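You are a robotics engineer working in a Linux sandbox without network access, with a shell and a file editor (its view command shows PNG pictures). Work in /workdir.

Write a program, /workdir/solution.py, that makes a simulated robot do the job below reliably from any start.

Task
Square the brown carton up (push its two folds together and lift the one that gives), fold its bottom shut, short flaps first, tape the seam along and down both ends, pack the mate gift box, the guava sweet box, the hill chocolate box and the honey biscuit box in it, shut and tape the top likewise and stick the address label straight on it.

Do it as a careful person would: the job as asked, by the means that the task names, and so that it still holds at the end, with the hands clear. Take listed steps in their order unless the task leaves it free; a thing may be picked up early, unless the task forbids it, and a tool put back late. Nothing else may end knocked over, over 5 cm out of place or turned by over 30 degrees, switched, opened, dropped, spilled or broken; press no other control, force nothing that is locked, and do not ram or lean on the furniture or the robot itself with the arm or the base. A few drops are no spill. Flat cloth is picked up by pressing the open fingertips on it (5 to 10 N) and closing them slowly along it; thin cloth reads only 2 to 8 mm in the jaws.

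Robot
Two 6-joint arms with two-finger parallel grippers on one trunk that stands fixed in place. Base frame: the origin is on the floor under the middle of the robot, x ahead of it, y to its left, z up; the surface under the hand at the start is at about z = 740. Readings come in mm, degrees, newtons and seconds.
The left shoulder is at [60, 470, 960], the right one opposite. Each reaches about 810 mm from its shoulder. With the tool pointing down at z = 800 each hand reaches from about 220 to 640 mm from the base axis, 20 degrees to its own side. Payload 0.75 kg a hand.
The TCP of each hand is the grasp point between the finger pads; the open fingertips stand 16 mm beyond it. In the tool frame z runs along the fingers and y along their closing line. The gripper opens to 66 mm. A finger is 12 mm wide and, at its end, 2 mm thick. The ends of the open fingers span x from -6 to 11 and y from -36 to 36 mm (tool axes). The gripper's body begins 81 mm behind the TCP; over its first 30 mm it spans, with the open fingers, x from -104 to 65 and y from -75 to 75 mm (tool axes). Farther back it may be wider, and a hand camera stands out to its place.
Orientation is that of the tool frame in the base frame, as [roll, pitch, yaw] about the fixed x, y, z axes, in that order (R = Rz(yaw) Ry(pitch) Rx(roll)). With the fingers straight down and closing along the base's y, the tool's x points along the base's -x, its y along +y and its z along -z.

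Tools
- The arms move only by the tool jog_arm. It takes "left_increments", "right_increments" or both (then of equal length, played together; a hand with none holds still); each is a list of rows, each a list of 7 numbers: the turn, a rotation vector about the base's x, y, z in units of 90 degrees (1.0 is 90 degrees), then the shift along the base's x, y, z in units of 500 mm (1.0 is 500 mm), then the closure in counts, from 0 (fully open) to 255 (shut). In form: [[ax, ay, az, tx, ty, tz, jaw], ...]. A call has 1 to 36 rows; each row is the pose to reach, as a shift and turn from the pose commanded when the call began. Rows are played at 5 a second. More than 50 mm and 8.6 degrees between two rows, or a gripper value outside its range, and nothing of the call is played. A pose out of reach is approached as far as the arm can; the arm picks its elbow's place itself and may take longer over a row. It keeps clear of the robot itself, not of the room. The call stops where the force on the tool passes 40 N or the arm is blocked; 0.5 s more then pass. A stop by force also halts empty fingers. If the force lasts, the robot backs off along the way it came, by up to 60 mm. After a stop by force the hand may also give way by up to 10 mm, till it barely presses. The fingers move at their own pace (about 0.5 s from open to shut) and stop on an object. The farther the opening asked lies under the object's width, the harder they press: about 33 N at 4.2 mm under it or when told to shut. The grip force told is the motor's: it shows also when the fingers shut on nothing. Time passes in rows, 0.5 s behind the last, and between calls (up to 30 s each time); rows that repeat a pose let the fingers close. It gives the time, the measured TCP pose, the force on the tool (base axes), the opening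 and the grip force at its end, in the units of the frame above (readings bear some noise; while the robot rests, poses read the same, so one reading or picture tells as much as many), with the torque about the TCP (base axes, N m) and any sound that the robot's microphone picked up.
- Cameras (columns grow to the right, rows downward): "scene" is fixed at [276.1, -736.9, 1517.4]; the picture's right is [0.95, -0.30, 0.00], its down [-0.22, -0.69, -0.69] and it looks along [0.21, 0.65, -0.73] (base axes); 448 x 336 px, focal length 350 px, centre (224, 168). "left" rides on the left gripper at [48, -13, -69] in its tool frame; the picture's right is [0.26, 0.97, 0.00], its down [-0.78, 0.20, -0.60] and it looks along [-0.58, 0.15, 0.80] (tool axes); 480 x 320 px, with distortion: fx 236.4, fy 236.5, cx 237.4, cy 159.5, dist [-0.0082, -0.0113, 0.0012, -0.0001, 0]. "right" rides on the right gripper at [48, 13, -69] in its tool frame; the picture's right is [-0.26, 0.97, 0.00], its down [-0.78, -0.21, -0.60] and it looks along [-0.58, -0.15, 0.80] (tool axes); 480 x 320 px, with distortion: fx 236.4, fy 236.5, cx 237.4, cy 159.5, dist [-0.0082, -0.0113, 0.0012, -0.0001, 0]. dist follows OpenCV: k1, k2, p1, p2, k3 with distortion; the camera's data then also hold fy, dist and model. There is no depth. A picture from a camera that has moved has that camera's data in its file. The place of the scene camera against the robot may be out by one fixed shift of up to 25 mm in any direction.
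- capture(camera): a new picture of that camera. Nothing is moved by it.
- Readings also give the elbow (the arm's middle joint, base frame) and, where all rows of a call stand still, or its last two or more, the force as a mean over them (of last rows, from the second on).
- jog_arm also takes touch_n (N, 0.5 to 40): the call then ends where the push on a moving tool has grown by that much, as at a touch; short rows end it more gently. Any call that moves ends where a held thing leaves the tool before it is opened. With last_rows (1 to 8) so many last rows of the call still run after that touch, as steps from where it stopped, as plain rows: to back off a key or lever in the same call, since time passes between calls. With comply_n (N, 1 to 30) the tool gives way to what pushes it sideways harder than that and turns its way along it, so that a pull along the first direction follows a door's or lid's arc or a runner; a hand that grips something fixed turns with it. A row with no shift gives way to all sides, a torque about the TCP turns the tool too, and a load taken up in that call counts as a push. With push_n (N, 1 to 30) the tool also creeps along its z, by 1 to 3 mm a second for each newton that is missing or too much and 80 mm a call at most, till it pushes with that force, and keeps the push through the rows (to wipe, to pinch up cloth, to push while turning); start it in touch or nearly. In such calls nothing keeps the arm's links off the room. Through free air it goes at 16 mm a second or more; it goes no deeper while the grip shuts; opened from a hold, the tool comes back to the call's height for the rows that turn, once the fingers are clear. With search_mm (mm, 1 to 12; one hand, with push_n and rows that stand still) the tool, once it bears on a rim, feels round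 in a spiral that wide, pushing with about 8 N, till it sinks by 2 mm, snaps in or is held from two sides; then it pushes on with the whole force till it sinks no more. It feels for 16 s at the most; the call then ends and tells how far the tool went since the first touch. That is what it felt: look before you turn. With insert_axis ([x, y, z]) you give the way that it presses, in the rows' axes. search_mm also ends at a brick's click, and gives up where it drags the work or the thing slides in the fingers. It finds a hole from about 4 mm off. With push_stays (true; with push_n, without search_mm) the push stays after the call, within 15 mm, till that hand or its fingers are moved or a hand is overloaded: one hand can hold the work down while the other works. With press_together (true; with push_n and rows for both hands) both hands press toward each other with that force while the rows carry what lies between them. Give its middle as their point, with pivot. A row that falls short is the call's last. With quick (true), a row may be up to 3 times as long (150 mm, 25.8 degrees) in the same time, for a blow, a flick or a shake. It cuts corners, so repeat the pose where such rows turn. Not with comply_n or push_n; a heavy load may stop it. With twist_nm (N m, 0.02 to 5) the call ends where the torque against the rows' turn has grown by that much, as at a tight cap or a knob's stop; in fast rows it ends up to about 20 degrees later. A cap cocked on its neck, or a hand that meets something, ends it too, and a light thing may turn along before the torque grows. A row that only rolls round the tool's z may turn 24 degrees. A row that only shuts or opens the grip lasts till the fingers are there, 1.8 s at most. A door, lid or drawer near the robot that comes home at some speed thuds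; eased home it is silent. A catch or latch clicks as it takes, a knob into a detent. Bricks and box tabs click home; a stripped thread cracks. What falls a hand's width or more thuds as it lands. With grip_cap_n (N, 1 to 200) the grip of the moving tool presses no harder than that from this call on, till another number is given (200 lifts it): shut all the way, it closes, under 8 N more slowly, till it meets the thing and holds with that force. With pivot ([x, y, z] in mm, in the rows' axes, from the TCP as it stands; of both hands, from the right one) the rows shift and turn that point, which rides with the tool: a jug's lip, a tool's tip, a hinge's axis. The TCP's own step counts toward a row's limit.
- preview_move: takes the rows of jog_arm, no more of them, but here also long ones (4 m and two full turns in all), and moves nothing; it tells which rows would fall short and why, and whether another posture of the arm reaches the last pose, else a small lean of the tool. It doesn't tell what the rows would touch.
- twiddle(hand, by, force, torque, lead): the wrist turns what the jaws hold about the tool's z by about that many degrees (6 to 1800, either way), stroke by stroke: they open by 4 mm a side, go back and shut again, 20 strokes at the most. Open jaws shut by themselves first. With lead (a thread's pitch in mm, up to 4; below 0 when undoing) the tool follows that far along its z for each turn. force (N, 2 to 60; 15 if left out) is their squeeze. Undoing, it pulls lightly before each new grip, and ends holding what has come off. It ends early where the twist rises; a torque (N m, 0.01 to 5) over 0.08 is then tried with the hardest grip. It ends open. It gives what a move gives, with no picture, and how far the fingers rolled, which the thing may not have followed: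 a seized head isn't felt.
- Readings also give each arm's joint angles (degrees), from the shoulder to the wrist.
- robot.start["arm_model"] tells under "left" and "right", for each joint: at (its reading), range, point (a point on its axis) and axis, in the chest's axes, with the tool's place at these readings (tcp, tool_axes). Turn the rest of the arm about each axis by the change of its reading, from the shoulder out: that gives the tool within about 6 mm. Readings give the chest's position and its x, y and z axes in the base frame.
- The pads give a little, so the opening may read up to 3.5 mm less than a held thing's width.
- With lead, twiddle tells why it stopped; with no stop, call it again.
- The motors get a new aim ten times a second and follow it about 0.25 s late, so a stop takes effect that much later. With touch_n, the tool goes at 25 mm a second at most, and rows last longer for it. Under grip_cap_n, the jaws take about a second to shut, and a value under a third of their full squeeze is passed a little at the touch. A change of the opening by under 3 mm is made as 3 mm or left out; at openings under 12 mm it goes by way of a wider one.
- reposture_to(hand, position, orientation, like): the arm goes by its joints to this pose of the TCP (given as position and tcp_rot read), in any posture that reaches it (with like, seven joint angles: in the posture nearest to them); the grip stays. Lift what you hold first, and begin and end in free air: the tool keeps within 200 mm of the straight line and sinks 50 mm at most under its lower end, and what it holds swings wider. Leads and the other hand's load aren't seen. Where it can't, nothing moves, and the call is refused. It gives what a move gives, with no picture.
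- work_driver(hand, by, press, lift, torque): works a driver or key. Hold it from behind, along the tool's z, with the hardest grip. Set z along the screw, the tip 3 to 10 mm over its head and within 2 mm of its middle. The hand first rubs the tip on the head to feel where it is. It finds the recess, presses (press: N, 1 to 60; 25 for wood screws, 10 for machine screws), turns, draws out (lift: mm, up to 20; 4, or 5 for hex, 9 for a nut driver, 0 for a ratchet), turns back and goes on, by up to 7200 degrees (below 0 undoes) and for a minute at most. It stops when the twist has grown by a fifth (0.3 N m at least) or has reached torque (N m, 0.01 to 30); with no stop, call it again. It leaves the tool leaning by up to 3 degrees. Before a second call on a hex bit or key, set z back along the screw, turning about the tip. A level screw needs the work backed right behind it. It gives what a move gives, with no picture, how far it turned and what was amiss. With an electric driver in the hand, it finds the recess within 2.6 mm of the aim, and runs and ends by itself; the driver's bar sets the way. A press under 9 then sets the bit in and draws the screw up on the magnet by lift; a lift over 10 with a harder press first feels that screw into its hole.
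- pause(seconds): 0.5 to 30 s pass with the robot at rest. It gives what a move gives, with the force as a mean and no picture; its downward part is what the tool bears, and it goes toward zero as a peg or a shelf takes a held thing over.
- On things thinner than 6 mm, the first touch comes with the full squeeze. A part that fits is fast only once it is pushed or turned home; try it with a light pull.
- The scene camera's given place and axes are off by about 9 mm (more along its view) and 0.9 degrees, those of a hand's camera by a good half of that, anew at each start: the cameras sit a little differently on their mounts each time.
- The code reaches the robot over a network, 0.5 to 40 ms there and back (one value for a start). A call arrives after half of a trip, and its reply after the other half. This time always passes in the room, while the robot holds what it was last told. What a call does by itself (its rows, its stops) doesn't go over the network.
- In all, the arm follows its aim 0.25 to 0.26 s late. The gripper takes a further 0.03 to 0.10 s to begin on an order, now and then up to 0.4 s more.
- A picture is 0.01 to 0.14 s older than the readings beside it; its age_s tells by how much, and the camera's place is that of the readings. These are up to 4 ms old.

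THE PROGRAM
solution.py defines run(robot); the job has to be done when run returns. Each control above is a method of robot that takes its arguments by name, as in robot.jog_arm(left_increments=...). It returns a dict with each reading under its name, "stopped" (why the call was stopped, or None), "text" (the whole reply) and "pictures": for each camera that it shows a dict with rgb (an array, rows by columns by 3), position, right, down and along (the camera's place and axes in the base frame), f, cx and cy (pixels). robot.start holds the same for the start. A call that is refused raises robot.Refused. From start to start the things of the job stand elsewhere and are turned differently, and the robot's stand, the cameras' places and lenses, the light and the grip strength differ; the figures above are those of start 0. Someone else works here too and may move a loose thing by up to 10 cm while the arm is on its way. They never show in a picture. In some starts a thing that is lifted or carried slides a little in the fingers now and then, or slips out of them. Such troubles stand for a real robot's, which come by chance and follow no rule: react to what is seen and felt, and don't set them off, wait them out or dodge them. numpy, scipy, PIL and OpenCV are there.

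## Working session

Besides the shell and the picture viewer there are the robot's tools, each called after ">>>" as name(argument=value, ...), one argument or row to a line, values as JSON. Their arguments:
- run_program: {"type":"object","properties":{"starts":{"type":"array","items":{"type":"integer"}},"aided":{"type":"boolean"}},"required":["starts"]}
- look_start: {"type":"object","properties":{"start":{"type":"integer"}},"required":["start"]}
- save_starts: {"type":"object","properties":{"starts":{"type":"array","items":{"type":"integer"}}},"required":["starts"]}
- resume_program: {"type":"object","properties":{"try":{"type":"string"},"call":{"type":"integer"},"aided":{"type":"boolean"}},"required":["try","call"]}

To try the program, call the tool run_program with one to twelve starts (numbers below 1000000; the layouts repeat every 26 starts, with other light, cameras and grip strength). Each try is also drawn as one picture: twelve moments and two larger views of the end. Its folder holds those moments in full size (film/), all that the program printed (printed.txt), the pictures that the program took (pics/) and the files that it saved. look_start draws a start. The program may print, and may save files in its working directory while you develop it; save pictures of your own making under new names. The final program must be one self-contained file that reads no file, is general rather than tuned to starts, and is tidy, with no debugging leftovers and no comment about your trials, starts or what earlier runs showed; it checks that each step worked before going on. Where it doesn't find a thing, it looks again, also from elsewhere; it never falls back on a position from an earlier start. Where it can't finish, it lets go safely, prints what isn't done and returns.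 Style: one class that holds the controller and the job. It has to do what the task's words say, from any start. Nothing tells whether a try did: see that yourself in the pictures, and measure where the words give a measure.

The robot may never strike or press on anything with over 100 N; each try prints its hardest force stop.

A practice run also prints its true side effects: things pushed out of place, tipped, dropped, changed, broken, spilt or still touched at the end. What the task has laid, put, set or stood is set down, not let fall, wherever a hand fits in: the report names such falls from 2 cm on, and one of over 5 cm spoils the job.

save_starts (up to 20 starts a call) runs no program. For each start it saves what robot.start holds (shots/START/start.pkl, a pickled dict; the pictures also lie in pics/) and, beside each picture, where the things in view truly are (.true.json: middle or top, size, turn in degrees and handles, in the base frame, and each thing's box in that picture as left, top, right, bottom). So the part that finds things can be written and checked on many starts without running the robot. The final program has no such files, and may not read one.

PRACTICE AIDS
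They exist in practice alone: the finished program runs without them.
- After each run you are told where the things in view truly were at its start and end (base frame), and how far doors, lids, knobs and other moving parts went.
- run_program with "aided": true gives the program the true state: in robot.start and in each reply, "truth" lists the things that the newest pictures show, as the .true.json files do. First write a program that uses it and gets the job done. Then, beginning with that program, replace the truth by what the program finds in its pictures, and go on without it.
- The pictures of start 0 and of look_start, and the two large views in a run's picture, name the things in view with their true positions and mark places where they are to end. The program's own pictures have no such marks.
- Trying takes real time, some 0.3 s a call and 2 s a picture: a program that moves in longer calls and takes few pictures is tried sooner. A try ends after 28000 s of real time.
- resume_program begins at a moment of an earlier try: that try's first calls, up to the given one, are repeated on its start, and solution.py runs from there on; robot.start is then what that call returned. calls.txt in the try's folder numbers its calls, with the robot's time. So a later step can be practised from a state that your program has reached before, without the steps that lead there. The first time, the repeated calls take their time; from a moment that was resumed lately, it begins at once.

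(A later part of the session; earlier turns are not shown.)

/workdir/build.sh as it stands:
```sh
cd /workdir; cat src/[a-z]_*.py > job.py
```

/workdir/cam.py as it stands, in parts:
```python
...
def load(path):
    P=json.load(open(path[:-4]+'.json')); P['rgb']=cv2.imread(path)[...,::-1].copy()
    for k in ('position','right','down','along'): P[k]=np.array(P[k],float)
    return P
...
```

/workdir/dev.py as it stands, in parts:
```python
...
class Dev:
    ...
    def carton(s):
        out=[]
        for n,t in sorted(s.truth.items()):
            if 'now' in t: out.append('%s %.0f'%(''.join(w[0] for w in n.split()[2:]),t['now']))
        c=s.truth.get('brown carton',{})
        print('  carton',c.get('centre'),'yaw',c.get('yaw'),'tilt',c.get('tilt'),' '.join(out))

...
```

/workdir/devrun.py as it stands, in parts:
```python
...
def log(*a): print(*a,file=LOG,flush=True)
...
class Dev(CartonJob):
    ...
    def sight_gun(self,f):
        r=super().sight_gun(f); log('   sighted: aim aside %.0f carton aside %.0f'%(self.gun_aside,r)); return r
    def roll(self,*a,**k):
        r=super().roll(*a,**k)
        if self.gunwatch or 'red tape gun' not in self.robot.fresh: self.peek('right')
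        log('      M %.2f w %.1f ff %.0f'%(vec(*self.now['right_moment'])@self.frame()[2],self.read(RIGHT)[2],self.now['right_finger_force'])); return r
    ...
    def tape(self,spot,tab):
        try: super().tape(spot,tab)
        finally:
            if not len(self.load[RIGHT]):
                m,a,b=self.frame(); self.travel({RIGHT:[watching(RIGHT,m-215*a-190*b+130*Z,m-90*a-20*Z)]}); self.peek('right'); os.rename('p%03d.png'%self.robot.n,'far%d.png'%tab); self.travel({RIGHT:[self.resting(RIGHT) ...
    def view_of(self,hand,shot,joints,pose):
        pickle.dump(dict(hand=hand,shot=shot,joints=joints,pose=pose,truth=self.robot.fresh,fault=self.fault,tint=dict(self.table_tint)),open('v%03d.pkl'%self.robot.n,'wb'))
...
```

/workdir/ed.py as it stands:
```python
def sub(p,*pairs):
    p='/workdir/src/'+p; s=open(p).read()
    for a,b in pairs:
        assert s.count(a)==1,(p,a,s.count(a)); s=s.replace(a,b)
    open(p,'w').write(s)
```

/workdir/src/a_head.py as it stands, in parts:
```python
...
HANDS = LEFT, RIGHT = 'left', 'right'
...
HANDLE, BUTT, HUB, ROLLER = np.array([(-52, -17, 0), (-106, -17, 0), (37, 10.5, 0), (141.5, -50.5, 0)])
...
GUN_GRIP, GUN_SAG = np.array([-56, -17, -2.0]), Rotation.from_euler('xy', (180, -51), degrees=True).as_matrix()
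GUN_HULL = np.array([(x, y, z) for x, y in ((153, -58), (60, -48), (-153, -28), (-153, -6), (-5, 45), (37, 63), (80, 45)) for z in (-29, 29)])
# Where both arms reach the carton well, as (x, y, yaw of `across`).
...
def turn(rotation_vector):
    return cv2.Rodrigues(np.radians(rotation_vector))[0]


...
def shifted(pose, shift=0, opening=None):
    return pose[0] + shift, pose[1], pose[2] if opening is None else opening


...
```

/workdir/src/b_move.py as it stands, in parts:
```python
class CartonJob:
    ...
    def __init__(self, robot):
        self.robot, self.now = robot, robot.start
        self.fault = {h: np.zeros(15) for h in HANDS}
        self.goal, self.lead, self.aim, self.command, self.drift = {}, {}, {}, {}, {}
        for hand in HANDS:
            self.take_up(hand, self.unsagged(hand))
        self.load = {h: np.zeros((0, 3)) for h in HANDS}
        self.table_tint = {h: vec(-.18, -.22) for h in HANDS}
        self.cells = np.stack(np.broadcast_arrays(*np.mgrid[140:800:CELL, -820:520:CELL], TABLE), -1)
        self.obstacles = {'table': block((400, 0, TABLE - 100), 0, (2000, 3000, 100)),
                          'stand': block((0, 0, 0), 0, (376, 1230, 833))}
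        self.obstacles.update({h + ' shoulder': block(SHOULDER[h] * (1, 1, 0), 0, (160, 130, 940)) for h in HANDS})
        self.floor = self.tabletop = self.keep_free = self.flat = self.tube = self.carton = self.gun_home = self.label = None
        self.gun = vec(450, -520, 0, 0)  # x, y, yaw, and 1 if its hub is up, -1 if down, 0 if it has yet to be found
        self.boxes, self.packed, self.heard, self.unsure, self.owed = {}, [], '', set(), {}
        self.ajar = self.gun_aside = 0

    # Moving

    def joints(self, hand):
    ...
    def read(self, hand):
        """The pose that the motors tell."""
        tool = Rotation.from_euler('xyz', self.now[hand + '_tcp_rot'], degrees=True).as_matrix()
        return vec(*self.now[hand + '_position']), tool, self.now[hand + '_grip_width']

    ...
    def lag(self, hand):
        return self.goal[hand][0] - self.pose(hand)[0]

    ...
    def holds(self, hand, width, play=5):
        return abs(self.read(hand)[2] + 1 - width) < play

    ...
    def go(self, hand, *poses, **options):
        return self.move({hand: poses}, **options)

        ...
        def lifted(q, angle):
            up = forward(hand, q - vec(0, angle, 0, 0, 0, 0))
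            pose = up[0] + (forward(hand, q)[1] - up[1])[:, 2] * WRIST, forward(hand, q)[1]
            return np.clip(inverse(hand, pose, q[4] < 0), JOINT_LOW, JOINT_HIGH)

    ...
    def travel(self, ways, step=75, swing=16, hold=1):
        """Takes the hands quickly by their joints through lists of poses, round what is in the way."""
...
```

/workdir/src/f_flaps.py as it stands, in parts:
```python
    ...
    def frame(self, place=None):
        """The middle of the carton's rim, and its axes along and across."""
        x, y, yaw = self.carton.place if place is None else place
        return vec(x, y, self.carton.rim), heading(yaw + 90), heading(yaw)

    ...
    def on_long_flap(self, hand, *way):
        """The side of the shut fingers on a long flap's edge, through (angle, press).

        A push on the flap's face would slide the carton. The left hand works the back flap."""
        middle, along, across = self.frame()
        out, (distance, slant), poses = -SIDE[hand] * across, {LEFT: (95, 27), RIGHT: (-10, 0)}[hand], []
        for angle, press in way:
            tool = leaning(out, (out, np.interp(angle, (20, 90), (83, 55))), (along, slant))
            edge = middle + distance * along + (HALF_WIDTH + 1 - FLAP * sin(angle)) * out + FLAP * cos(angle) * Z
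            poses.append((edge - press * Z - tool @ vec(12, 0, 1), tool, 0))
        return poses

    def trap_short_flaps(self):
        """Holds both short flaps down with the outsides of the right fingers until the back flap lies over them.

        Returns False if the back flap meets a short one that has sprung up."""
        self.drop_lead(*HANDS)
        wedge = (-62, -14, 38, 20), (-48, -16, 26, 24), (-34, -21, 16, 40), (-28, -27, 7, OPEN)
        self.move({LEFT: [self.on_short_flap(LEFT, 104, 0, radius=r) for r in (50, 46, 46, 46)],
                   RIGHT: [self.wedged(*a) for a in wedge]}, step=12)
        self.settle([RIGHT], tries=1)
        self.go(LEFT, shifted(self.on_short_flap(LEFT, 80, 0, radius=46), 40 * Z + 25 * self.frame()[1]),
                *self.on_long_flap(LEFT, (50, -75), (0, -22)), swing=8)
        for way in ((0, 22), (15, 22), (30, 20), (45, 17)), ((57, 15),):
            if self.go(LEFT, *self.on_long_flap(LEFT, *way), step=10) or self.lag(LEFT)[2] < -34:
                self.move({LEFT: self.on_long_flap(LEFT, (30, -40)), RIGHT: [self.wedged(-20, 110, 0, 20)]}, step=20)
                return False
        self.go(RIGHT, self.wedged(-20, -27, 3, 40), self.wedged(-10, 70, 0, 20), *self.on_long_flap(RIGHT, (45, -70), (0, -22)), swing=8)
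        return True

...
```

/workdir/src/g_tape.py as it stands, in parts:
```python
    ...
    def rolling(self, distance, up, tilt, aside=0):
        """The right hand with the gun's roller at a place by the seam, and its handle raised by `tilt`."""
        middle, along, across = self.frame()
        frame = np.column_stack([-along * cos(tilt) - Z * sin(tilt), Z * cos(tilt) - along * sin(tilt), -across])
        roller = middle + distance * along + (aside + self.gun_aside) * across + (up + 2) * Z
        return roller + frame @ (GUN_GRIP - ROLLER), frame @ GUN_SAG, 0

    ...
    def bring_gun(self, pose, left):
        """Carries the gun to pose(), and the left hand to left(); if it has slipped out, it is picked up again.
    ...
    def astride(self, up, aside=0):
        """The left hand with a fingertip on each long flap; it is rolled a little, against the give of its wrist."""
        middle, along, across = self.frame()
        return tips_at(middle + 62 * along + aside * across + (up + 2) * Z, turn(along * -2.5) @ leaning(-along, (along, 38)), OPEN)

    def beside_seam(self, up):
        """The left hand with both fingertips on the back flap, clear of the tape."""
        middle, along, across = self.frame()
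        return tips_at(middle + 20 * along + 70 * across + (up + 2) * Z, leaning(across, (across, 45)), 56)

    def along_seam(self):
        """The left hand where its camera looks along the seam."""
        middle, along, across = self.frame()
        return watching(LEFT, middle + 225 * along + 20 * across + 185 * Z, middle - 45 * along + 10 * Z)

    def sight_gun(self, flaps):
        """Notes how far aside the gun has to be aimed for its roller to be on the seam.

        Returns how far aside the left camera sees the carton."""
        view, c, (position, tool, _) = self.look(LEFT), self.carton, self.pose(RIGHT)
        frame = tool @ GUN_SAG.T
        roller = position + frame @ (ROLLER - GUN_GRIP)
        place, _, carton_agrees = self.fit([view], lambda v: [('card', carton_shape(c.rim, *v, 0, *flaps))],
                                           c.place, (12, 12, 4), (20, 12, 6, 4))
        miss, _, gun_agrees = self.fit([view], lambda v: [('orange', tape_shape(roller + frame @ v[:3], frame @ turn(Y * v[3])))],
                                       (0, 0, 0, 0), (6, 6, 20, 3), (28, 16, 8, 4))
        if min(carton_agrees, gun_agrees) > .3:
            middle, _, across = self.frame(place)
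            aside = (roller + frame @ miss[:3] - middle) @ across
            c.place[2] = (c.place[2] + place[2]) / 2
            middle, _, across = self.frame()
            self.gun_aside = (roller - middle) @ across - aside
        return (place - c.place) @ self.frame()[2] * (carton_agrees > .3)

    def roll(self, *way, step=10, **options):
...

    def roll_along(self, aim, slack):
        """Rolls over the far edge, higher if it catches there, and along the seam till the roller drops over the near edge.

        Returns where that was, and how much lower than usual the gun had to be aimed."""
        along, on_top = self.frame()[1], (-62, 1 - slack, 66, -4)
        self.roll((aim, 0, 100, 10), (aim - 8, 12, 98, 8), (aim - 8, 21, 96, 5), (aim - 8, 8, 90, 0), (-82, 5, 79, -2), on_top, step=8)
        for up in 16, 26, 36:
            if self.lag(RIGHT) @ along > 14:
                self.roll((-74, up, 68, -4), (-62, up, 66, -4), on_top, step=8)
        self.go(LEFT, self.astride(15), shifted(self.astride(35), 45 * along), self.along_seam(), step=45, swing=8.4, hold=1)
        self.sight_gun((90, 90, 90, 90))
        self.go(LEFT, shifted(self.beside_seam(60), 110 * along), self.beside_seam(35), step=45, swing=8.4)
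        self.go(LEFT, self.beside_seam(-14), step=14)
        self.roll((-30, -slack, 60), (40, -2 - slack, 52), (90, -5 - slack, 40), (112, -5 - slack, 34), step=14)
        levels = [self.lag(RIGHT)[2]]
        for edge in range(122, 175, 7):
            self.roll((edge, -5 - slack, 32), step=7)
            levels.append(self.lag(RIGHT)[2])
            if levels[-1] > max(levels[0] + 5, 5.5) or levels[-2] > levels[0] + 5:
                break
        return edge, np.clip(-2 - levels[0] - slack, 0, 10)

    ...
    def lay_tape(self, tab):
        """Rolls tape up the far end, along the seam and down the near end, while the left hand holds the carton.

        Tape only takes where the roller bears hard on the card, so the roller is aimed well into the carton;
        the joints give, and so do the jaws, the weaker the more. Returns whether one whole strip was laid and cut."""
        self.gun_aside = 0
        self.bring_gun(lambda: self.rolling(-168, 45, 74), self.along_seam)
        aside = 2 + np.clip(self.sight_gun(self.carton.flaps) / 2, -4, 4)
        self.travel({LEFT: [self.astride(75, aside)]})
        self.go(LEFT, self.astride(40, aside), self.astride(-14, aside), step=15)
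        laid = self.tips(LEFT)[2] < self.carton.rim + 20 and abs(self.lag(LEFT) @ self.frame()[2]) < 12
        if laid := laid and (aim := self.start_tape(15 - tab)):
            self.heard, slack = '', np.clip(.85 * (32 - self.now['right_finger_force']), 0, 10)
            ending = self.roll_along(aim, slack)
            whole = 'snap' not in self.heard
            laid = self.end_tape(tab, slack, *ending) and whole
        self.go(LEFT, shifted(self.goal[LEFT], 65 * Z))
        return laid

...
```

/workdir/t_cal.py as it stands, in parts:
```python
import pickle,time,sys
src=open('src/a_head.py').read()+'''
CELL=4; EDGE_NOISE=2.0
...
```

```bash
cd /workdir; PYTHONPATH=. python3 - <<'E'
from ed import sub
sub('f_flaps.py',
("""        for angle, press in way:
            tool""","""        for angle, press in way:
            angle = max(angle, self.carton.flaps[2 + HANDS.index(hand)])
            tool"""),
("""        Returns False if the back flap meets a short one that has sprung up.\"\"\"""","""        Returns False if the back flap meets a short one that has sprung up, or if the fingers slip off its edge.\"\"\""""),
("""            if self.go(LEFT, *self.on_long_flap(LEFT, *way), step=10) or self.lag(LEFT)[2] < -34:""",
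"""            if self.go(LEFT, *self.on_long_flap(LEFT, *way), step=10) or self.lag(LEFT)[2] < -34 or self.lag(LEFT) @ self.frame()[2] < -8:"""))
sub('b_move.py',("self.ajar = self.gun_aside = 0","self.ajar = self.gun_aside = self.gun_swing = 0"))
sub('g_tape.py',
("frame @ (GUN_GRIP - ROLLER), frame @ GUN_SAG, 0","frame @ (GUN_GRIP - ROLLER), frame @ turn(Y * self.gun_swing) @ GUN_SAG, 0"),
("turn(along * -2.5)","turn(along * -1.7)"),
('''        """Notes how far aside the gun has to be aimed for its roller to be on the seam.

        Returns how far aside the left camera sees the carton."""''',
'''        """Returns how far the gun's aim has to go aside for its roller to be on the seam, and how far aside the carton is seen."""'''),
("""        frame = tool @ GUN_SAG.T
        roller =""","""        frame = tool @ GUN_SAG.T @ turn(Y * -self.gun_swing)
        roller ="""),
("""        if min(carton_agrees, gun_agrees) > .3:
            middle, _, across = self.frame(place)
            aside = (roller + frame @ miss[:3] - middle) @ across
            c.place[2] = (c.place[2] + place[2]) / 2
            middle, _, across = self.frame()
            self.gun_aside = (roller - middle) @ across - aside
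        return (place - c.place) @ self.frame()[2] * (carton_agrees > .3)
""","""        if min(carton_agrees, gun_agrees) < .25:
            return 0, 0
        middle, _, across = self.frame(place)
        aside = (roller + frame @ miss[:3] - middle) @ across
        c.place[2] = (c.place[2] + place[2]) / 2
        middle, _, across = self.frame()
        return (roller - middle) @ across - aside - self.gun_aside, (place - c.place) @ across
"""),
('''    def roll_along(self, aim, slack):
        """Rolls over the far edge, higher if it catches there, and along the seam till the roller drops over the near edge.

        Returns where that was, and how much lower than usual the gun had to be aimed."""
        along, on_top = self.frame()[1], (-62, 1 - slack, 66, -4)
        self.roll((aim, 0, 100, 10), (aim - 8, 12, 98, 8), (aim - 8, 21, 96, 5), (aim - 8, 8, 90, 0), (-82, 5, 79, -2), on_top, step=8)
        for up in 16, 26, 36:
            if self.lag(RIGHT) @ along > 14:
                self.roll((-74, up, 68, -4), (-62, up, 66, -4), on_top, step=8)
        self.go(LEFT, self.astride(15), shifted(self.astride(35), 45 * along), self.along_seam(), step=45, swing=8.4, hold=1)
        self.sight_gun((90, 90, 90, 90))
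        self.go(LEFT, shifted(self.beside_seam(60), 110 * along), self.beside_seam(35), step=45, swing=8.4)
        self.go(LEFT, self.beside_seam(-14), step=14)
        self.roll((-30, -slack, 60), (40, -2 - slack, 52), (90, -5 - slack, 40), (112, -5 - slack, 34), step=14)
''','''    def roll_on_top(self, aim):
        """Rolls over the far edge, higher if it catches there, and sets the roller on the middle of the seam.

        The gun tends to swing in the jaws at the edge, and the seam then holds its roller aside till that is lifted."""
        along, on_top = self.frame()[1], (-62, 3, 66)
        self.roll((aim, 0, 100, 8), (aim - 8, 12, 98, 6), (aim - 8, 21, 96, 4), (aim - 8, 8, 90), (-82, 5, 79), on_top, step=8)
        for up in 16, 26, 36:
            if self.lag(RIGHT) @ along > 14:
                self.roll((-74, up, 68), (-62, up, 66), on_top, step=8)
        self.go(LEFT, self.astride(15), shifted(self.astride(35), 45 * along), self.along_seam(), step=45, swing=8.4, hold=1)
        for _ in range(3):
            aside = self.sight_gun((90, 90, 90, 90))[0]
            if abs(aside) < 7 and self.holds(RIGHT, 23, 2.2):
                self.gun_swing += aside / GUN_REACH
                break
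            self.roll((-84, 24, 66), step=8)
            self.gun_swing += aside / GUN_REACH
            self.roll((-84, 24, 66), (-84, 24, 66), (-80, 3, 66), step=8)

    def roll_along(self, slack):
        """Rolls along the seam till the roller drops over the near edge.

        Returns where that was, and how much lower than usual the gun had to be aimed."""
        self.go(LEFT, shifted(self.beside_seam(60), 110 * self.frame()[1]), self.beside_seam(35), step=45, swing=8.4)
        self.go(LEFT, self.beside_seam(-14), step=14)
        self.roll((-30, 1 - slack / 3, 60), (40, -2 - slack * 2 / 3, 52), (90, -5 - slack, 40), (112, -5 - slack, 34), step=14)
'''),
("""        self.gun_aside = 0
        self.bring_gun(lambda: self.rolling(-168, 45, 74), self.along_seam)
        aside = 2 + np.clip(self.sight_gun(self.carton.flaps) / 2, -4, 4)
""","""        self.gun_aside = self.gun_swing = 0
        self.bring_gun(lambda: self.rolling(-168, 45, 74), self.along_seam)
        miss, seen = self.sight_gun(self.carton.flaps)
        self.gun_aside, aside = miss + 7, 2 + np.clip(seen / 2, -4, 4)
"""),
("""            ending = self.roll_along(aim, slack)
""","""            self.roll_on_top(aim)
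            ending = self.roll_along(slack)
"""))
sub('a_head.py',("GUN_HULL = ","GUN_REACH = np.radians(ROLLER[0] - GUN_GRIP[0])  # how far the roller goes for each degree that the gun swings in the jaws\nGUN_HULL = "))
s=open('devrun.py').read()
s=s.replace("log('   sighted: aim aside %.0f carton aside %.0f'%(self.gun_aside,r))","log('   sighted: aim aside %.0f carton aside %.0f swing was %.1f'%(*r,self.gun_swing))")
s=s.replace("""            if not len(self.load[RIGHT]):
                m,a,b=self.frame(); self.travel(""","""            if not len(self.load[RIGHT]):
              with contextlib.suppress(RuntimeError):
                m,a,b=self.frame(); self.travel(""")
open('devrun.py','w').write(s)
E
sed -n 1,60p src/a_head.py; grep -n "HANDS =" src/a_head.py; sh build.sh; python3 mock.py 3 | tail -5
```

```text
"""Makes up, packs, tapes and labels a carton with two arms.

Lengths are in mm and angles in degrees. A pose is (TCP position, tool axes, opening).
The carton's own axes are `along` its seam, toward the robot, and `across` it, toward the left.
"""
import contextlib
import itertools
import re
from types import SimpleNamespace

import cv2
import numpy as np
from scipy.spatial.transform import Rotation

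X, Y, Z = np.eye(3)
HANDS = LEFT, RIGHT = 'left', 'right'
SIDE = {LEFT: -1, RIGHT: 1}

# The robot.
SHOULDER = {LEFT: np.array([60.0, 470, 960]), RIGHT: np.array([60.0, -470, 960])}
UPPER_ARM, ELBOW_CRANK, FOREARM, WRIST, REACH = 305.9, 11.31, 300.0, 199.7, 590.0
JOINT_LOW = np.array([-175, -104, 33, -175, -105, -175])
JOINT_HIGH = np.array([175, 70, 178, 175, 126, 175])
OPEN, FINGERTIP = 66.0, 16.0
STICTION = np.array([.2, .15, .4, .12, .12, .2])
GIVE = np.array([.7, .43, .27, .7, .4, 2.4])  # degrees per N m
# Spread of an arm's faults: joint zeros, place of the arm, place and turn of its camera.
FAULT_SPREAD = np.array([1, .4, .4, 3, 1.5, 3, 3, 3, 3, 3.5, 3.5, 3.5, .5, .5, .5])
EDGE_NOISE, CELL = 2.0, 4

# The things.
TABLE, TABLE_EDGE = 740.0, 225.0
HALF_LENGTH, HALF_WIDTH, WALL, FLAP = 122.0, 87.0, 101.0, 86.0
BOXES = {'mate gift box': ('green', (105, 55, 40)), 'guava sweet box': ('red', (90, 54, 34)),
         'hill chocolate box': ('purple', (100, 48, 26)), 'honey biscuit box': ('yellow', (85, 55, 40))}
BOX_POINTS = np.array([(a, b, 0) for a in np.linspace(-.5, .5, 5) for b in (-.5, 0, .5)])
LABEL, LABEL_HEIGHT = (114, 76), 75
HANDLE, BUTT, HUB, ROLLER = np.array([(-52, -17, 0), (-106, -17, 0), (37, 10.5, 0), (141.5, -50.5, 0)])
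# Where the TCP holds the gun, and the tool's axes in the gun's once it has sagged in the jaws.
GUN_GRIP, GUN_SAG = np.array([-56, -17, -2.0]), Rotation.from_euler('xy', (180, -51), degrees=True).as_matrix()
GUN_REACH = np.radians(ROLLER[0] - GUN_GRIP[0])  # how far the roller goes for each degree that the gun swings in the jaws
GUN_HULL = np.array([(x, y, z) for x, y in ((153, -58), (60, -48), (-153, -28), (-153, -6), (-5, 45), (37, 63), (80, 45)) for z in (-29, 29)])
# Where both arms reach the carton well, as (x, y, yaw of `across`).
BOTTOM_SPOT, TURN_SPOT, PACK_SPOT, TOP_SPOT = (372, -90, 67), (312, -85, 85), (360, -25, 85), (392, -90, 67)
# For each box: its place along the seam, the tool's lean toward the robot, and where along the box it is held.
STACKS = {'mate gift box': (-52, 30, 0), 'hill chocolate box': (-52, 30, 0),
          'guava sweet box': (60, -3, -18), 'honey biscuit box': (60, -3, -18)}
# Colours as log(red / green) and log(blue / green), less those of the table.
TINTS = [('table', 0, 0), ('table', .07, -.09), ('table', -.05, .07), ('grey', .17, .22), ('grey', .1, .36),
         ('green', -.27, -.2), ('red', 1.1, .27), ('red', .75, .27), ('purple', .48, .68),
         ('yellow', .3, -.5), ('yellow', .5, -.7), ('card', .38, -.06), ('card', .53, -.2),
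         ('orange', .8, -.15), ('orange', .8, -.55)]


def vec(*parts):
    return np.array(parts, float)


def norm(v):
    return float(np.linalg.norm(v))
16:HANDS = LEFT, RIGHT = 'left', 'right'
start 3
    [(555, 165, 90, True), (330, 165, 90, True), (345, 300, 90, True), (465, 150, 90, True)]
    flat [395. -15. -83.] 1
   t 513 calls 287 pics 59 findthi 9+1; makeroo 43+1; squareup 53+4; standup 19+0; foldfla 14+0; foldfla 25+1; tapebot 89+2; turnove 39+1; packbox 61+1; foldfla 13+0; foldfla 25+1; tapetop 88+2; stickon 36+0
```

```bash
cd /workdir; cp job.py job_105.py; rm -rf src_105; cp -r src src_105; cat solution.py; df -h /workdir | tail -1; du -sh runs
```

```text
import sys; sys.path.insert(0,"/workdir")
from devrun import *
def run(robot): main(robot)
/dev/vda        252G  6.5G   75G   8% /
4.9G	runs
```

>>> run_program(
  starts=[27,47,30,49,42,38,29,33,34,45,32,52],
  aided=true,
)

```text
start 27: the program ran to its end; ended at 796 s after 511 calls; force stops 1, the hardest at 40 N; side effects: parcel gun is still touched; picture: runs/105_start27/film.png
truly, at the start (base frame, mm): mate gift box middle [477.0, 21.0, 760.0], turned -14.0 degrees; brown carton inside top [284.0, -176.0, 828.0], turned -99.0 degrees; guava sweet box middle [274.0, 159.0, 757.0], turned 28.0 degrees; hill chocolate box middle [513.0, 188.0, 753.0], turned 13.0 degrees; honey biscuit box middle [391.0, 173.0, 760.0], turned -62.0 degrees; address label middle [603.0, 21.0, 815.0], turned -103.0 degrees; brown carton left wall middle [334.0, -148.0, 749.0], turned to 2.0 degrees (shut 90.0, open 0.0); brown carton left bottom flap middle [245.0, -134.0, 749.0], turned to 0.0 degrees (shut 90.0, open 0.0); brown carton front bottom flap middle [236.0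, -169.0, 742.0], turned to 0.0 degrees (shut 90.0, open 0.0); brown carton left top flap middle [423.0, -162.0, 749.0], turned to 0.0 degrees (shut 90.0, open 0.0); brown carton front top flap middle [421.0, -197.0, 742.0], turned to 0.0 degrees (shut 90.0, open 0.0); brown carton back wall middle [303.0, -351.0, 752.0], turned to 178.0 degrees (shut 90.0, open 0.0); brown carton back bottom flap middle [210.0, -336.0, 752.0], turned to 0.0 degrees (shut 90.0, open 0.0); green perch middle [365.0, 870.0, 761.0], turned 0.0 degrees; brown carton back top flap middle [396.0, -365.0, 752.0], turned to 0.0 degrees (shut 90.0, open 0.0); green perch middle [365.0, 940.0, 761.0], turned 0.0 degrees
truly, at the end (base frame, mm): brown carton middle [426.0, -15.0, 792.0], turned -21.0 degrees; address label middle [603.0, 21.0, 815.0], turned -103.0 degrees; red tape gun middle [501.0, -306.0, 1316.0], turned 32.0 degrees; brown carton front top flap middle [411.0, -55.0, 843.0], turned to 90.3 degrees (shut 90.0, open 0.0); brown carton left top flap middle [321.0, -67.0, 839.0], turned to 90.0 degrees (shut 90.0, open 0.0); brown carton left wall middle [281.0, -51.0, 792.0], turned to 90.4 degrees (shut 90.0, open 0.0); brown carton back top flap middle [378.0, -136.0, 843.0], turned to 89.6 degrees (shut 90.0, open 0.0)
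truly, parts that move: brown carton left wall turns from 90 (shut) to 0 (open) degrees: 2 at the start, 2 to 135 on the way, 90.4 at the end; brown carton left bottom flap turns from 90 (shut) to 0 (open) degrees: 0 at the start, 0 to 105.7 on the way, 89.7 at the end; brown carton front bottom flap turns from 90 (shut) to 0 (open) degrees: 0 at the start, -4.9 to 90 on the way, 90 at the end; brown carton left top flap turns from 90 (shut) to 0 (open) degrees: 0 at the start, -0.9 to 98.9 on the way, 90 at the end; brown carton front top flap turns from 90 (shut) to 0 (open) degrees: 0 at the start, 0 to 90.3 on the way, 90.3 at the end; brown carton back wall turns from 90 (shut) to 0 (open) degrees: 178 at the start, 45 to 178 on the way, 89.6 at the end; brown carton back bottom flap turns from 90 (shut) to 0 (open) degrees: 0 at the start, -4.4 to 90 on the way, 90 at the end; brown carton back top flap turns from 90 (shut) to 0 (open) degrees: 0 at the start, -1.5 to 90.3 on the way, 89.6 at the end
== step 0 find the things: call 0, sim 0, wall 0
== step 1 make room: call 15, sim 11, wall 40
== step 2 square the carton up: call 42, sim 50, wall 158
== step 3 stand it up: call 100, sim 125, wall 410
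== step 4 fold the short bottom flaps: call 111, sim 147, wall 482
== step 5 fold the long bottom flaps: call 124, sim 163, wall 541
== step 6 tape the bottom: call 135, sim 190, wall 639
== step 7 turn it over: call 192, sim 300, wall 1115
== step 8 pack the boxes: call 224, sim 342, wall 1299
== step 9 fold the short top flaps: call 274, sim 418, wall 1483
== step 10 fold the long top flaps: call 287, sim 434, wall 1532
== step 11 tape the top: call 298, sim 461, wall 1624
FAILED at call 510 ^^^^^^^^^^
  File "/workdir/job.py", line 1689, in tape
    self.put_gun()
    ~~~~~~~~~~~~^^
  File "/workdir/job.py", line 1538, in put_gun
    self.bring_gun(lambda: self.on_handle(spot, 130, 0), lambda: self.resting(LEFT))
    ~~~~~~~~~~~~~~^^^^^^^^^^^^^^^^^^^^^^^^^^^^^^^^^^^^^^^^^^^^^^^^^^^^^^^^^^^^^^^^^^
  File "/workdir/job.py", line 1531, in bring_gun
    if self.has_gun(self.travel({RIGHT: [close_by, pose()], LEFT: [left()]}, step=36, swing=9)):
                    ~~~~~~~~~~~^^^^^^^^^^^^^^^^^^^^^^^^^^^^^^^^^^^^^^^^^^^^^^^^^^^^^^^^^^^^^^^
  File "/workdir/job.py", line 534, in travel
    raise RuntimeError('an arm was stopped on its way')
RuntimeError: an arm was stopped on its way

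start 47: the program ran to its end; ended at 559 s after 347 calls; force stops 0; side effects: none; picture: runs/105_start47/film.png
truly, at the start (base frame, mm): brown carton middle [349.0, -123.0, 742.0], turned -89.0 degrees; mate gift box middle [322.0, 70.0, 760.0], turned -12.0 degrees; brown carton inside top [304.0, -123.0, 828.0], turned -89.0 degrees; guava sweet box middle [327.0, 191.0, 757.0], turned 104.0 degrees; hill chocolate box middle [450.0, 109.0, 753.0], turned -105.0 degrees; honey biscuit box middle [475.0, 276.0, 760.0], turned -139.0 degrees; address label middle [623.0, 36.0, 815.0], turned -91.0 degrees; brown carton back wall middle [351.0, -293.0, 752.0], turned to 178.0 degrees (shut 90.0, open 0.0); brown carton left wall middle [348.0, -88.0, 749.0], turned to 2.0 degrees (shut 90.0, open 0.0); brown carton front top flap middle [443.0, -121.0, 742.0], turned to 0.0 degrees (shut 90.0, open 0.0); brown carton back top flap middle [445.0, -291.0, 752.0], turned to 0.0 degrees (shut 90.0, open 0.0); brown carton left top flap middle [438.0, -86.0, 749.0], turned to 0.0 degrees (shut 90.0, open 0.0); brown carton front bottom flap middle [255.0, -124.0, 742.0], turned to 0.0 degrees (shut 90.0, open 0.0); brown carton back bottom flap middle [258.0, -294.0, 752.0], turned to 0.0 degrees (shut 90.0, open 0.0); brown carton right wall middle [352.0, -328.0, 745.0], turned to 2.0 degrees (shut 90.0, open 0.0); brown carton left bottom flap middle [258.0, -89.0, 749.0], turned to 0.0 degrees (shut 90.0, open 0.0)
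truly, at the end (base frame, mm): brown carton middle [409.0, -15.0, 792.0], turned -21.0 degrees; address label middle [396.0, -50.0, 845.0], turned -108.0 degrees; brown carton back top flap middle [367.0, -138.0, 843.0], turned to 90.2 degrees (shut 90.0, open 0.0); brown carton back wall middle [352.0, -179.0, 792.0], turned to 91.4 degrees (shut 90.0, open 0.0); brown carton front top flap middle [394.0, -55.0, 843.0], turned to 90.2 degrees (shut 90.0, open 0.0); brown carton right top flap middle [454.0, -125.0, 839.0], turned to 90.0 degrees (shut 90.0, open 0.0); brown carton left top flap middle [307.0, -68.0, 839.0], turned to 90.0 degrees (shut 90.0, open 0.0); brown carton left wall middle [267.0, -54.0, 792.0], turned to 88.6 degrees (shut 90.0, open 0.0); red tape gun middle [496.0, -483.0, 769.0], turned 21.0 degrees; brown carton right wall middle [495.0, -140.0, 792.0], turned to 88.6 degrees (shut 90.0, open 0.0)
truly, parts that move: brown carton back wall turns from 90 (shut) to 0 (open) degrees: 178 at the start, 45 to 178 on the way, 91.4 at the end; brown carton left wall turns from 90 (shut) to 0 (open) degrees: 2 at the start, 2 to 135 on the way, 88.6 at the end; brown carton front top flap turns from 90 (shut) to 0 (open) degrees: 0 at the start, -0.3 to 90.3 on the way, 90.2 at the end; brown carton back top flap turns from 90 (shut) to 0 (open) degrees: 0 at the start, -0.9 to 90.3 on the way, 90.2 at the end; brown carton left top flap turns from 90 (shut) to 0 (open) degrees: 0 at the start, -0.4 to 101.8 on the way, 90 at the end; brown carton front bottom flap turns from 90 (shut) to 0 (open) degrees: 0 at the start, -3.4 to 90.3 on the way, 90 at the end; brown carton back bottom flap turns from 90 (shut) to 0 (open) degrees: 0 at the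 start, -2.9 to 90.3 on the way, 90 at the end; brown carton right wall turns from 90 (shut) to 0 (open) degrees: 2 at the start, 2 to 135 on the way, 88.6 at the end
== step 0 find the things: call 0, sim 0, wall 0
== step 1 make room: call 15, sim 11, wall 41
== step 2 square the carton up: call 44, sim 51, wall 144
== step 3 stand it up: call 86, sim 108, wall 349
== step 4 fold the short bottom flaps: call 98, sim 130, wall 424
== step 5 fold the long bottom flaps: call 111, sim 145, wall 486
== step 6 tape the bottom: call 122, sim 172, wall 579
== step 7 turn it over: call 170, sim 267, wall 964
== step 8 pack the boxes: call 202, sim 308, wall 1157
== step 9 fold the short top flaps: call 251, sim 382, wall 1381
== step 10 fold the long top flaps: call 264, sim 398, wall 1449
== step 11 tape the top: call 275, sim 425, wall 1543
== step 12 stick the label on: call 321, sim 519, wall 1854
== end: call 347, sim 559, wall 1996 {'jog_arm': 1883, 'capture': 75, 'reposture_to': 12}

start 30: the program ran to its end; ended at 592 s after 367 calls; force stops 0; side effects: none; picture: runs/105_start30/film.png
truly, at the start (base frame, mm): brown carton middle [335.0, -196.0, 742.0], turned -101.0 degrees; mate gift box middle [294.0, 30.0, 760.0], turned 0.0 degrees; brown carton inside top [292.0, -187.0, 828.0], turned -101.0 degrees; guava sweet box middle [277.0, 142.0, 757.0], turned -92.0 degrees; hill chocolate box middle [454.0, 35.0, 753.0], turned 64.0 degrees; honey biscuit box middle [406.0, 173.0, 760.0], turned -2.0 degrees; address label middle [565.0, 43.0, 815.0], turned -102.0 degrees; brown carton back top flap middle [394.0, -381.0, 752.0], turned to 0.0 degrees (shut 90.0, open 0.0); brown carton front top flap middle [428.0, -214.0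, 742.0], turned to 0.0 degrees (shut 90.0, open 0.0); brown carton back wall middle [302.0, -362.0, 752.0], turned to 178.0 degrees (shut 90.0, open 0.0); leaflet middle [649.0, -264.0, 873.0], turned -92.0 degrees; brown carton left top flap middle [431.0, -179.0, 749.0], turned to 0.0 degrees (shut 90.0, open 0.0); brown carton left wall middle [342.0, -161.0, 749.0], turned to 2.0 degrees (shut 90.0, open 0.0); brown carton back bottom flap middle [210.0, -344.0, 752.0], turned to 0.0 degrees (shut 90.0, open 0.0); brown carton front bottom flap middle [243.0, -177.0, 742.0], turned to 0.0 degrees (shut 90.0, open 0.0); brown carton left bottom flap middle [254.0, -143.0, 749.0], turned to 0.0 degrees (shut 90.0, open 0.0)
truly, at the end (base frame, mm): brown carton middle [413.0, -3.0, 792.0], turned -20.0 degrees; address label middle [403.0, -40.0, 845.0], turned -111.0 degrees; brown carton back top flap middle [374.0, -127.0, 843.0], turned to 90.1 degrees (shut 90.0, open 0.0); brown carton back wall middle [359.0, -168.0, 792.0], turned to 92.3 degrees (shut 90.0, open 0.0); brown carton front top flap middle [398.0, -43.0, 843.0], turned to 90.1 degrees (shut 90.0, open 0.0); brown carton right top flap middle [459.0, -114.0, 839.0], turned to 89.9 degrees (shut 90.0, open 0.0); brown carton left top flap middle [313.0, -56.0, 839.0], turned to 89.9 degrees (shut 90.0, open 0.0); brown carton left wall middle [272.0, -43.0, 792.0], turned to 87.7 degrees (shut 90.0, open 0.0); brown carton right wall middle [500.0, -128.0, 792.0], turned to 87.7 degrees (shut 90.0, open 0.0)
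truly, parts that move: brown carton back top flap turns from 90 (shut) to 0 (open) degrees: 0 at the start, 0 to 90.3 on the way, 90.1 at the end; brown carton front top flap turns from 90 (shut) to 0 (open) degrees: 0 at the start, -1.4 to 90.1 on the way, 90.1 at the end; brown carton back wall turns from 90 (shut) to 0 (open) degrees: 178 at the start, 45 to 178 on the way, 92.3 at the end; brown carton left top flap turns from 90 (shut) to 0 (open) degrees: 0 at the start, 0 to 101.7 on the way, 89.9 at the end; brown carton left wall turns from 90 (shut) to 0 (open) degrees: 2 at the start, 2 to 135 on the way, 87.7 at the end; brown carton back bottom flap turns from 90 (shut) to 0 (open) degrees: 0 at the start, -3.4 to 90.3 on the way, 90 at the end; brown carton front bottom flap turns from 90 (shut) to 0 (open) degrees: 0 at the start, -3.6 to 90.3 on the way, 90 at the end; brown carton left bottom flap turns from 90 (shut) to 0 (open) degrees: 0 at the start, -0.1 to 100.1 on the way, 89.7 at the end
== step 0 find the things: call 0, sim 0, wall 0
== step 1 make room: call 15, sim 11, wall 39
== step 2 square the carton up: call 54, sim 65, wall 192
== step 3 stand it up: call 98, sim 126, wall 402
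== step 4 fold the short bottom flaps: call 108, sim 146, wall 468
== step 5 fold the long bottom flaps: call 121, sim 162, wall 529
== step 6 tape the bottom: call 131, sim 189, wall 620
== step 7 turn it over: call 188, sim 298, wall 1053
== step 8 pack the boxes: call 220, sim 339, wall 1246
== step 9 fold the short top flaps: call 271, sim 415, wall 1459
== step 10 fold the long top flaps: call 284, sim 432, wall 1508
== step 11 tape the top: call 295, sim 459, wall 1598
== step 12 stick the label on: call 340, sim 552, wall 1906
== end: call 367, sim 592, wall 2051 {'jog_arm': 1931, 'capture': 80, 'reposture_to': 15}

start 49: the program ran to its end; ended at 544 s after 342 calls; force stops 0; side effects: none; picture: runs/105_start49/film.png
truly, at the start (base frame, mm): mate gift box middle [299.0, 113.0, 760.0], turned 177.0 degrees; brown carton inside top [242.0, -75.0, 828.0], turned -85.0 degrees; guava sweet box middle [255.0, 266.0, 757.0], turned 22.0 degrees; hill chocolate box middle [423.0, 95.0, 753.0], turned -1.0 degrees; honey biscuit box middle [455.0, 224.0, 760.0], turned -26.0 degrees; address label middle [614.0, 117.0, 815.0], turned -106.0 degrees; brown carton left wall middle [283.0, -36.0, 749.0], turned to 2.0 degrees (shut 90.0, open 0.0); brown carton front top flap middle [380.0, -63.0, 742.0], turned to 0.0 degrees (shut 90.0, open 0.0); brown carton left top flap middle [373.0, -29.0, 749.0], turned to 0.0 degrees (shut 90.0, open 0.0); brown carton back wall middle [300.0, -240.0, 752.0], turned to 178.0 degrees (shut 90.0, open 0.0); brown carton back top flap middle [394.0, -233.0, 752.0], turned to 0.0 degrees (shut 90.0, open 0.0); brown carton left bottom flap middle [194.0, -44.0, 749.0], turned to 0.0 degrees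 (shut 90.0, open 0.0); brown carton back bottom flap middle [207.0, -248.0, 752.0], turned to 0.0 degrees (shut 90.0, open 0.0); label feeder middle [639.0, 110.0, 777.0], turned -106.0 degrees
truly, at the end (base frame, mm): brown carton middle [410.0, -9.0, 792.0], turned -22.0 degrees; address label middle [398.0, -43.0, 845.0], turned -114.0 degrees; brown carton back top flap middle [367.0, -132.0, 843.0], turned to 90.2 degrees (shut 90.0, open 0.0); brown carton back wall middle [350.0, -172.0, 792.0], turned to 91.8 degrees (shut 90.0, open 0.0); brown carton front top flap middle [394.0, -49.0, 843.0], turned to 90.2 degrees (shut 90.0, open 0.0); brown carton right top flap middle [453.0, -121.0, 839.0], turned to 90.0 degrees (shut 90.0, open 0.0); brown carton left top flap middle [308.0, -60.0, 839.0], turned to 90.0 degrees (shut 90.0, open 0.0); brown carton left wall middle [267.0, -45.0, 792.0], turned to 88.2 degrees (shut 90.0, open 0.0); red tape gun middle [444.0, -524.0, 769.0], turned 5.0 degrees; brown carton right wall middle [493.0, -136.0, 792.0], turned to 88.2 degrees (shut 90.0, open 0.0)
truly, parts that move: brown carton left wall turns from 90 (shut) to 0 (open) degrees: 2 at the start, 2 to 135 on the way, 88.2 at the end; brown carton front top flap turns from 90 (shut) to 0 (open) degrees: 0 at the start, 0 to 90.3 on the way, 90.2 at the end; brown carton left top flap turns from 90 (shut) to 0 (open) degrees: 0 at the start, -1.2 to 100.9 on the way, 90 at the end; brown carton back wall turns from 90 (shut) to 0 (open) degrees: 178 at the start, 45 to 178 on the way, 91.8 at the end; brown carton back top flap turns from 90 (shut) to 0 (open) degrees: 0 at the start, -0.4 to 90.3 on the way, 90.2 at the end; brown carton left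 bottom flap turns from 90 (shut) to 0 (open) degrees: 0 at the start, -0.4 to 106.6 on the way, 89.7 at the end; brown carton back bottom flap turns from 90 (shut) to 0 (open) degrees: 0 at the start, -4.8 to 90.1 on the way, 90 at the end; brown carton front bottom flap turns from 90 (shut) to 0 (open) degrees: 0 at the start, -4.7 to 90.3 on the way, 90.1 at the end
== step 0 find the things: call 0, sim 0, wall 0
== step 1 make room: call 15, sim 10, wall 37
== step 2 square the carton up: call 33, sim 39, wall 120
== step 3 stand it up: call 79, sim 100, wall 340
== step 4 fold the short bottom flaps: call 91, sim 122, wall 411
== step 5 fold the long bottom flaps: call 104, sim 138, wall 474
== step 6 tape the bottom: call 114, sim 164, wall 565
== step 7 turn it over: call 158, sim 255, wall 958
== step 8 pack the boxes: call 190, sim 295, wall 1142
== step 9 fold the short top flaps: call 245, sim 371, wall 1357
== step 10 fold the long top flaps: call 258, sim 386, wall 1414
== step 11 tape the top: call 269, sim 412, wall 1502
== step 12 stick the label on: call 314, sim 503, wall 1814
== end: call 342, sim 544, wall 1961 {'jog_arm': 1852, 'capture': 73, 'reposture_to': 13}

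start 42: the program ran to its end; ended at 577 s after 354 calls; force stops 0; side effects: none; picture: runs/105_start42/film.png
truly, at the start (base frame, mm): brown carton middle [320.0, -65.0, 742.0], turned -90.0 degrees; mate gift box middle [247.0, 227.0, 760.0], turned -108.0 degrees; brown carton inside top [275.0, -65.0, 828.0], turned -90.0 degrees; guava sweet box middle [417.0, 314.0, 757.0], turned -87.0 degrees; hill chocolate box middle [356.0, 89.0, 753.0], turned 175.0 degrees; honey biscuit box middle [365.0, 225.0, 760.0], turned 0.0 degrees; address label middle [490.0, 180.0, 815.0], turned -90.0 degrees; brown carton left wall middle [320.0, -30.0, 749.0], turned to 2.0 degrees (shut 90.0, open 0.0); brown carton left bottom flap middle [230.0, -30.0, 749.0], turned to 0.0 degrees (shut 90.0, open 0.0); brown carton front bottom flap middle [226.0, -65.0, 742.0], turned to 0.0 degrees (shut 90.0, open 0.0); brown carton left top flap middle [410.0, -30.0, 749.0], turned to 0.0 degrees (shut 90.0, open 0.0); brown carton front top flap middle [414.0, -65.0, 742.0], turned to 0.0 degrees (shut 90.0, open 0.0); brown carton back wall middle [320.0, -235.0, 752.0], turned to 178.0 degrees (shut 90.0, open 0.0); brown carton back bottom flap middle [226.0, -235.0, 752.0], turned to 0.0 degrees (shut 90.0, open 0.0); brown carton back top flap middle [414.0, -235.0, 752.0], turned to 0.0 degrees (shut 90.0, open 0.0); label feeder middle [516.0, 180.0, 777.0], turned -90.0 degrees
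truly, at the end (base frame, mm): brown carton middle [406.0, -11.0, 792.0], turned -21.0 degrees; address label middle [392.0, -52.0, 845.0], turned -109.0 degrees; brown carton back top flap middle [358.0, -133.0, 843.0], turned to 90.0 degrees (shut 90.0, open 0.0); brown carton back wall middle [343.0, -173.0, 792.0], turned to 89.8 degrees (shut 90.0, open 0.0); brown carton right top flap middle [448.0, -120.0, 839.0], turned to 89.8 degrees (shut 90.0, open 0.0); brown carton front top flap middle [390.0, -51.0, 843.0], turned to 90.0 degrees (shut 90.0, open 0.0); brown carton left top flap middle [301.0, -64.0, 839.0], turned to 89.8 degrees (shut 90.0, open 0.0); red tape gun middle [343.0, -533.0, 769.0], turned 1.0 degrees; label feeder middle [516.0, 180.0, 777.0], turned -90.0 degrees; brown carton right wall middle [488.0, -135.0, 792.0], turned to 90.2 degrees (shut 90.0, open 0.0); brown carton left wall middle [260.0, -49.0, 792.0], turned to 90.2 degrees (shut 90.0, open 0.0)
truly, parts that move: brown carton left wall turns from 90 (shut) to 0 (open) degrees: 2 at the start, 2 to 135 on the way, 90.2 at the end; brown carton left bottom flap turns from 90 (shut) to 0 (open) degrees: 0 at the start, -0.2 to 107.4 on the way, 89.7 at the end; brown carton front bottom flap turns from 90 (shut) to 0 (open) degrees: 0 at the start, -3.9 to 90.3 on the way, 90.1 at the end; brown carton left top flap turns from 90 (shut) to 0 (open) degrees: 0 at the start, -1 to 97.7 on the way, 89.8 at the end; brown carton front top flap turns from 90 (shut) to 0 (open) degrees: 0 at the start, 0 to 90.1 on the way, 90 at the end; brown carton back wall turns from 90 (shut) to 0 (open) degrees: 178 at the start, 45 to 178 on the way, 89.8 at the end; brown carton back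 bottom flap turns from 90 (shut) to 0 (open) degrees: 0 at the start, -4 to 90.3 on the way, 90 at the end; brown carton back top flap turns from 90 (shut) to 0 (open) degrees: 0 at the start, -0.7 to 90 on the way, 90 at the end
== step 0 find the things: call 0, sim 0, wall 0
== step 1 make room: call 15, sim 11, wall 40
== step 2 square the carton up: call 24, sim 28, wall 82
== step 3 stand it up: call 57, sim 75, wall 265
== step 4 fold the short bottom flaps: call 69, sim 97, wall 337
== step 5 fold the long bottom flaps: call 82, sim 113, wall 398
== step 6 tape the bottom: call 92, sim 139, wall 493
== step 7 turn it over: call 155, sim 259, wall 959
== step 8 pack the boxes: call 187, sim 300, wall 1151
== step 9 fold the short top flaps: call 243, sim 379, wall 1382
== step 10 fold the long top flaps: call 256, sim 395, wall 1443
== step 11 tape the top: call 267, sim 422, wall 1526
== step 12 stick the label on: call 328, sim 536, wall 1876
== end: call 354, sim 577, wall 2010 {'jog_arm': 1900, 'capture': 73, 'reposture_to': 13}

start 38: the program ran to its end; ended at 532 s after 320 calls; force stops 0; side effects: none; picture: runs/105_start38/film.png
truly, at the start (base frame, mm): brown carton middle [496.0, -83.0, 742.0], turned -73.0 degrees; mate gift box middle [337.0, 122.0, 760.0], turned 16.0 degrees; brown carton inside top [453.0, -96.0, 828.0], turned -73.0 degrees; guava sweet box middle [299.0, 292.0, 757.0], turned 13.0 degrees; hill chocolate box middle [510.0, 159.0, 753.0], turned -25.0 degrees; honey biscuit box middle [495.0, 317.0, 760.0], turned 56.0 degrees; address label middle [655.0, 160.0, 815.0], turned -88.0 degrees; brown carton left bottom flap middle [399.0, -75.0, 749.0], turned to 0.0 degrees (shut 90.0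, open 0.0); brown carton front bottom flap middle [406.0, -110.0, 742.0], turned to 0.0 degrees (shut 90.0, open 0.0); brown carton left wall middle [485.0, -50.0, 749.0], turned to 2.0 degrees (shut 90.0, open 0.0); brown carton back bottom flap middle [454.0, -273.0, 752.0], turned to 0.0 degrees (shut 90.0, open 0.0); label feeder middle [681.0, 161.0, 777.0], turned -88.0 degrees; brown carton left top flap middle [572.0, -24.0, 749.0], turned to 0.0 degrees (shut 90.0, open 0.0); brown carton back wall middle [544.0, -246.0, 752.0], turned to 178.0 degrees (shut 90.0, open 0.0)
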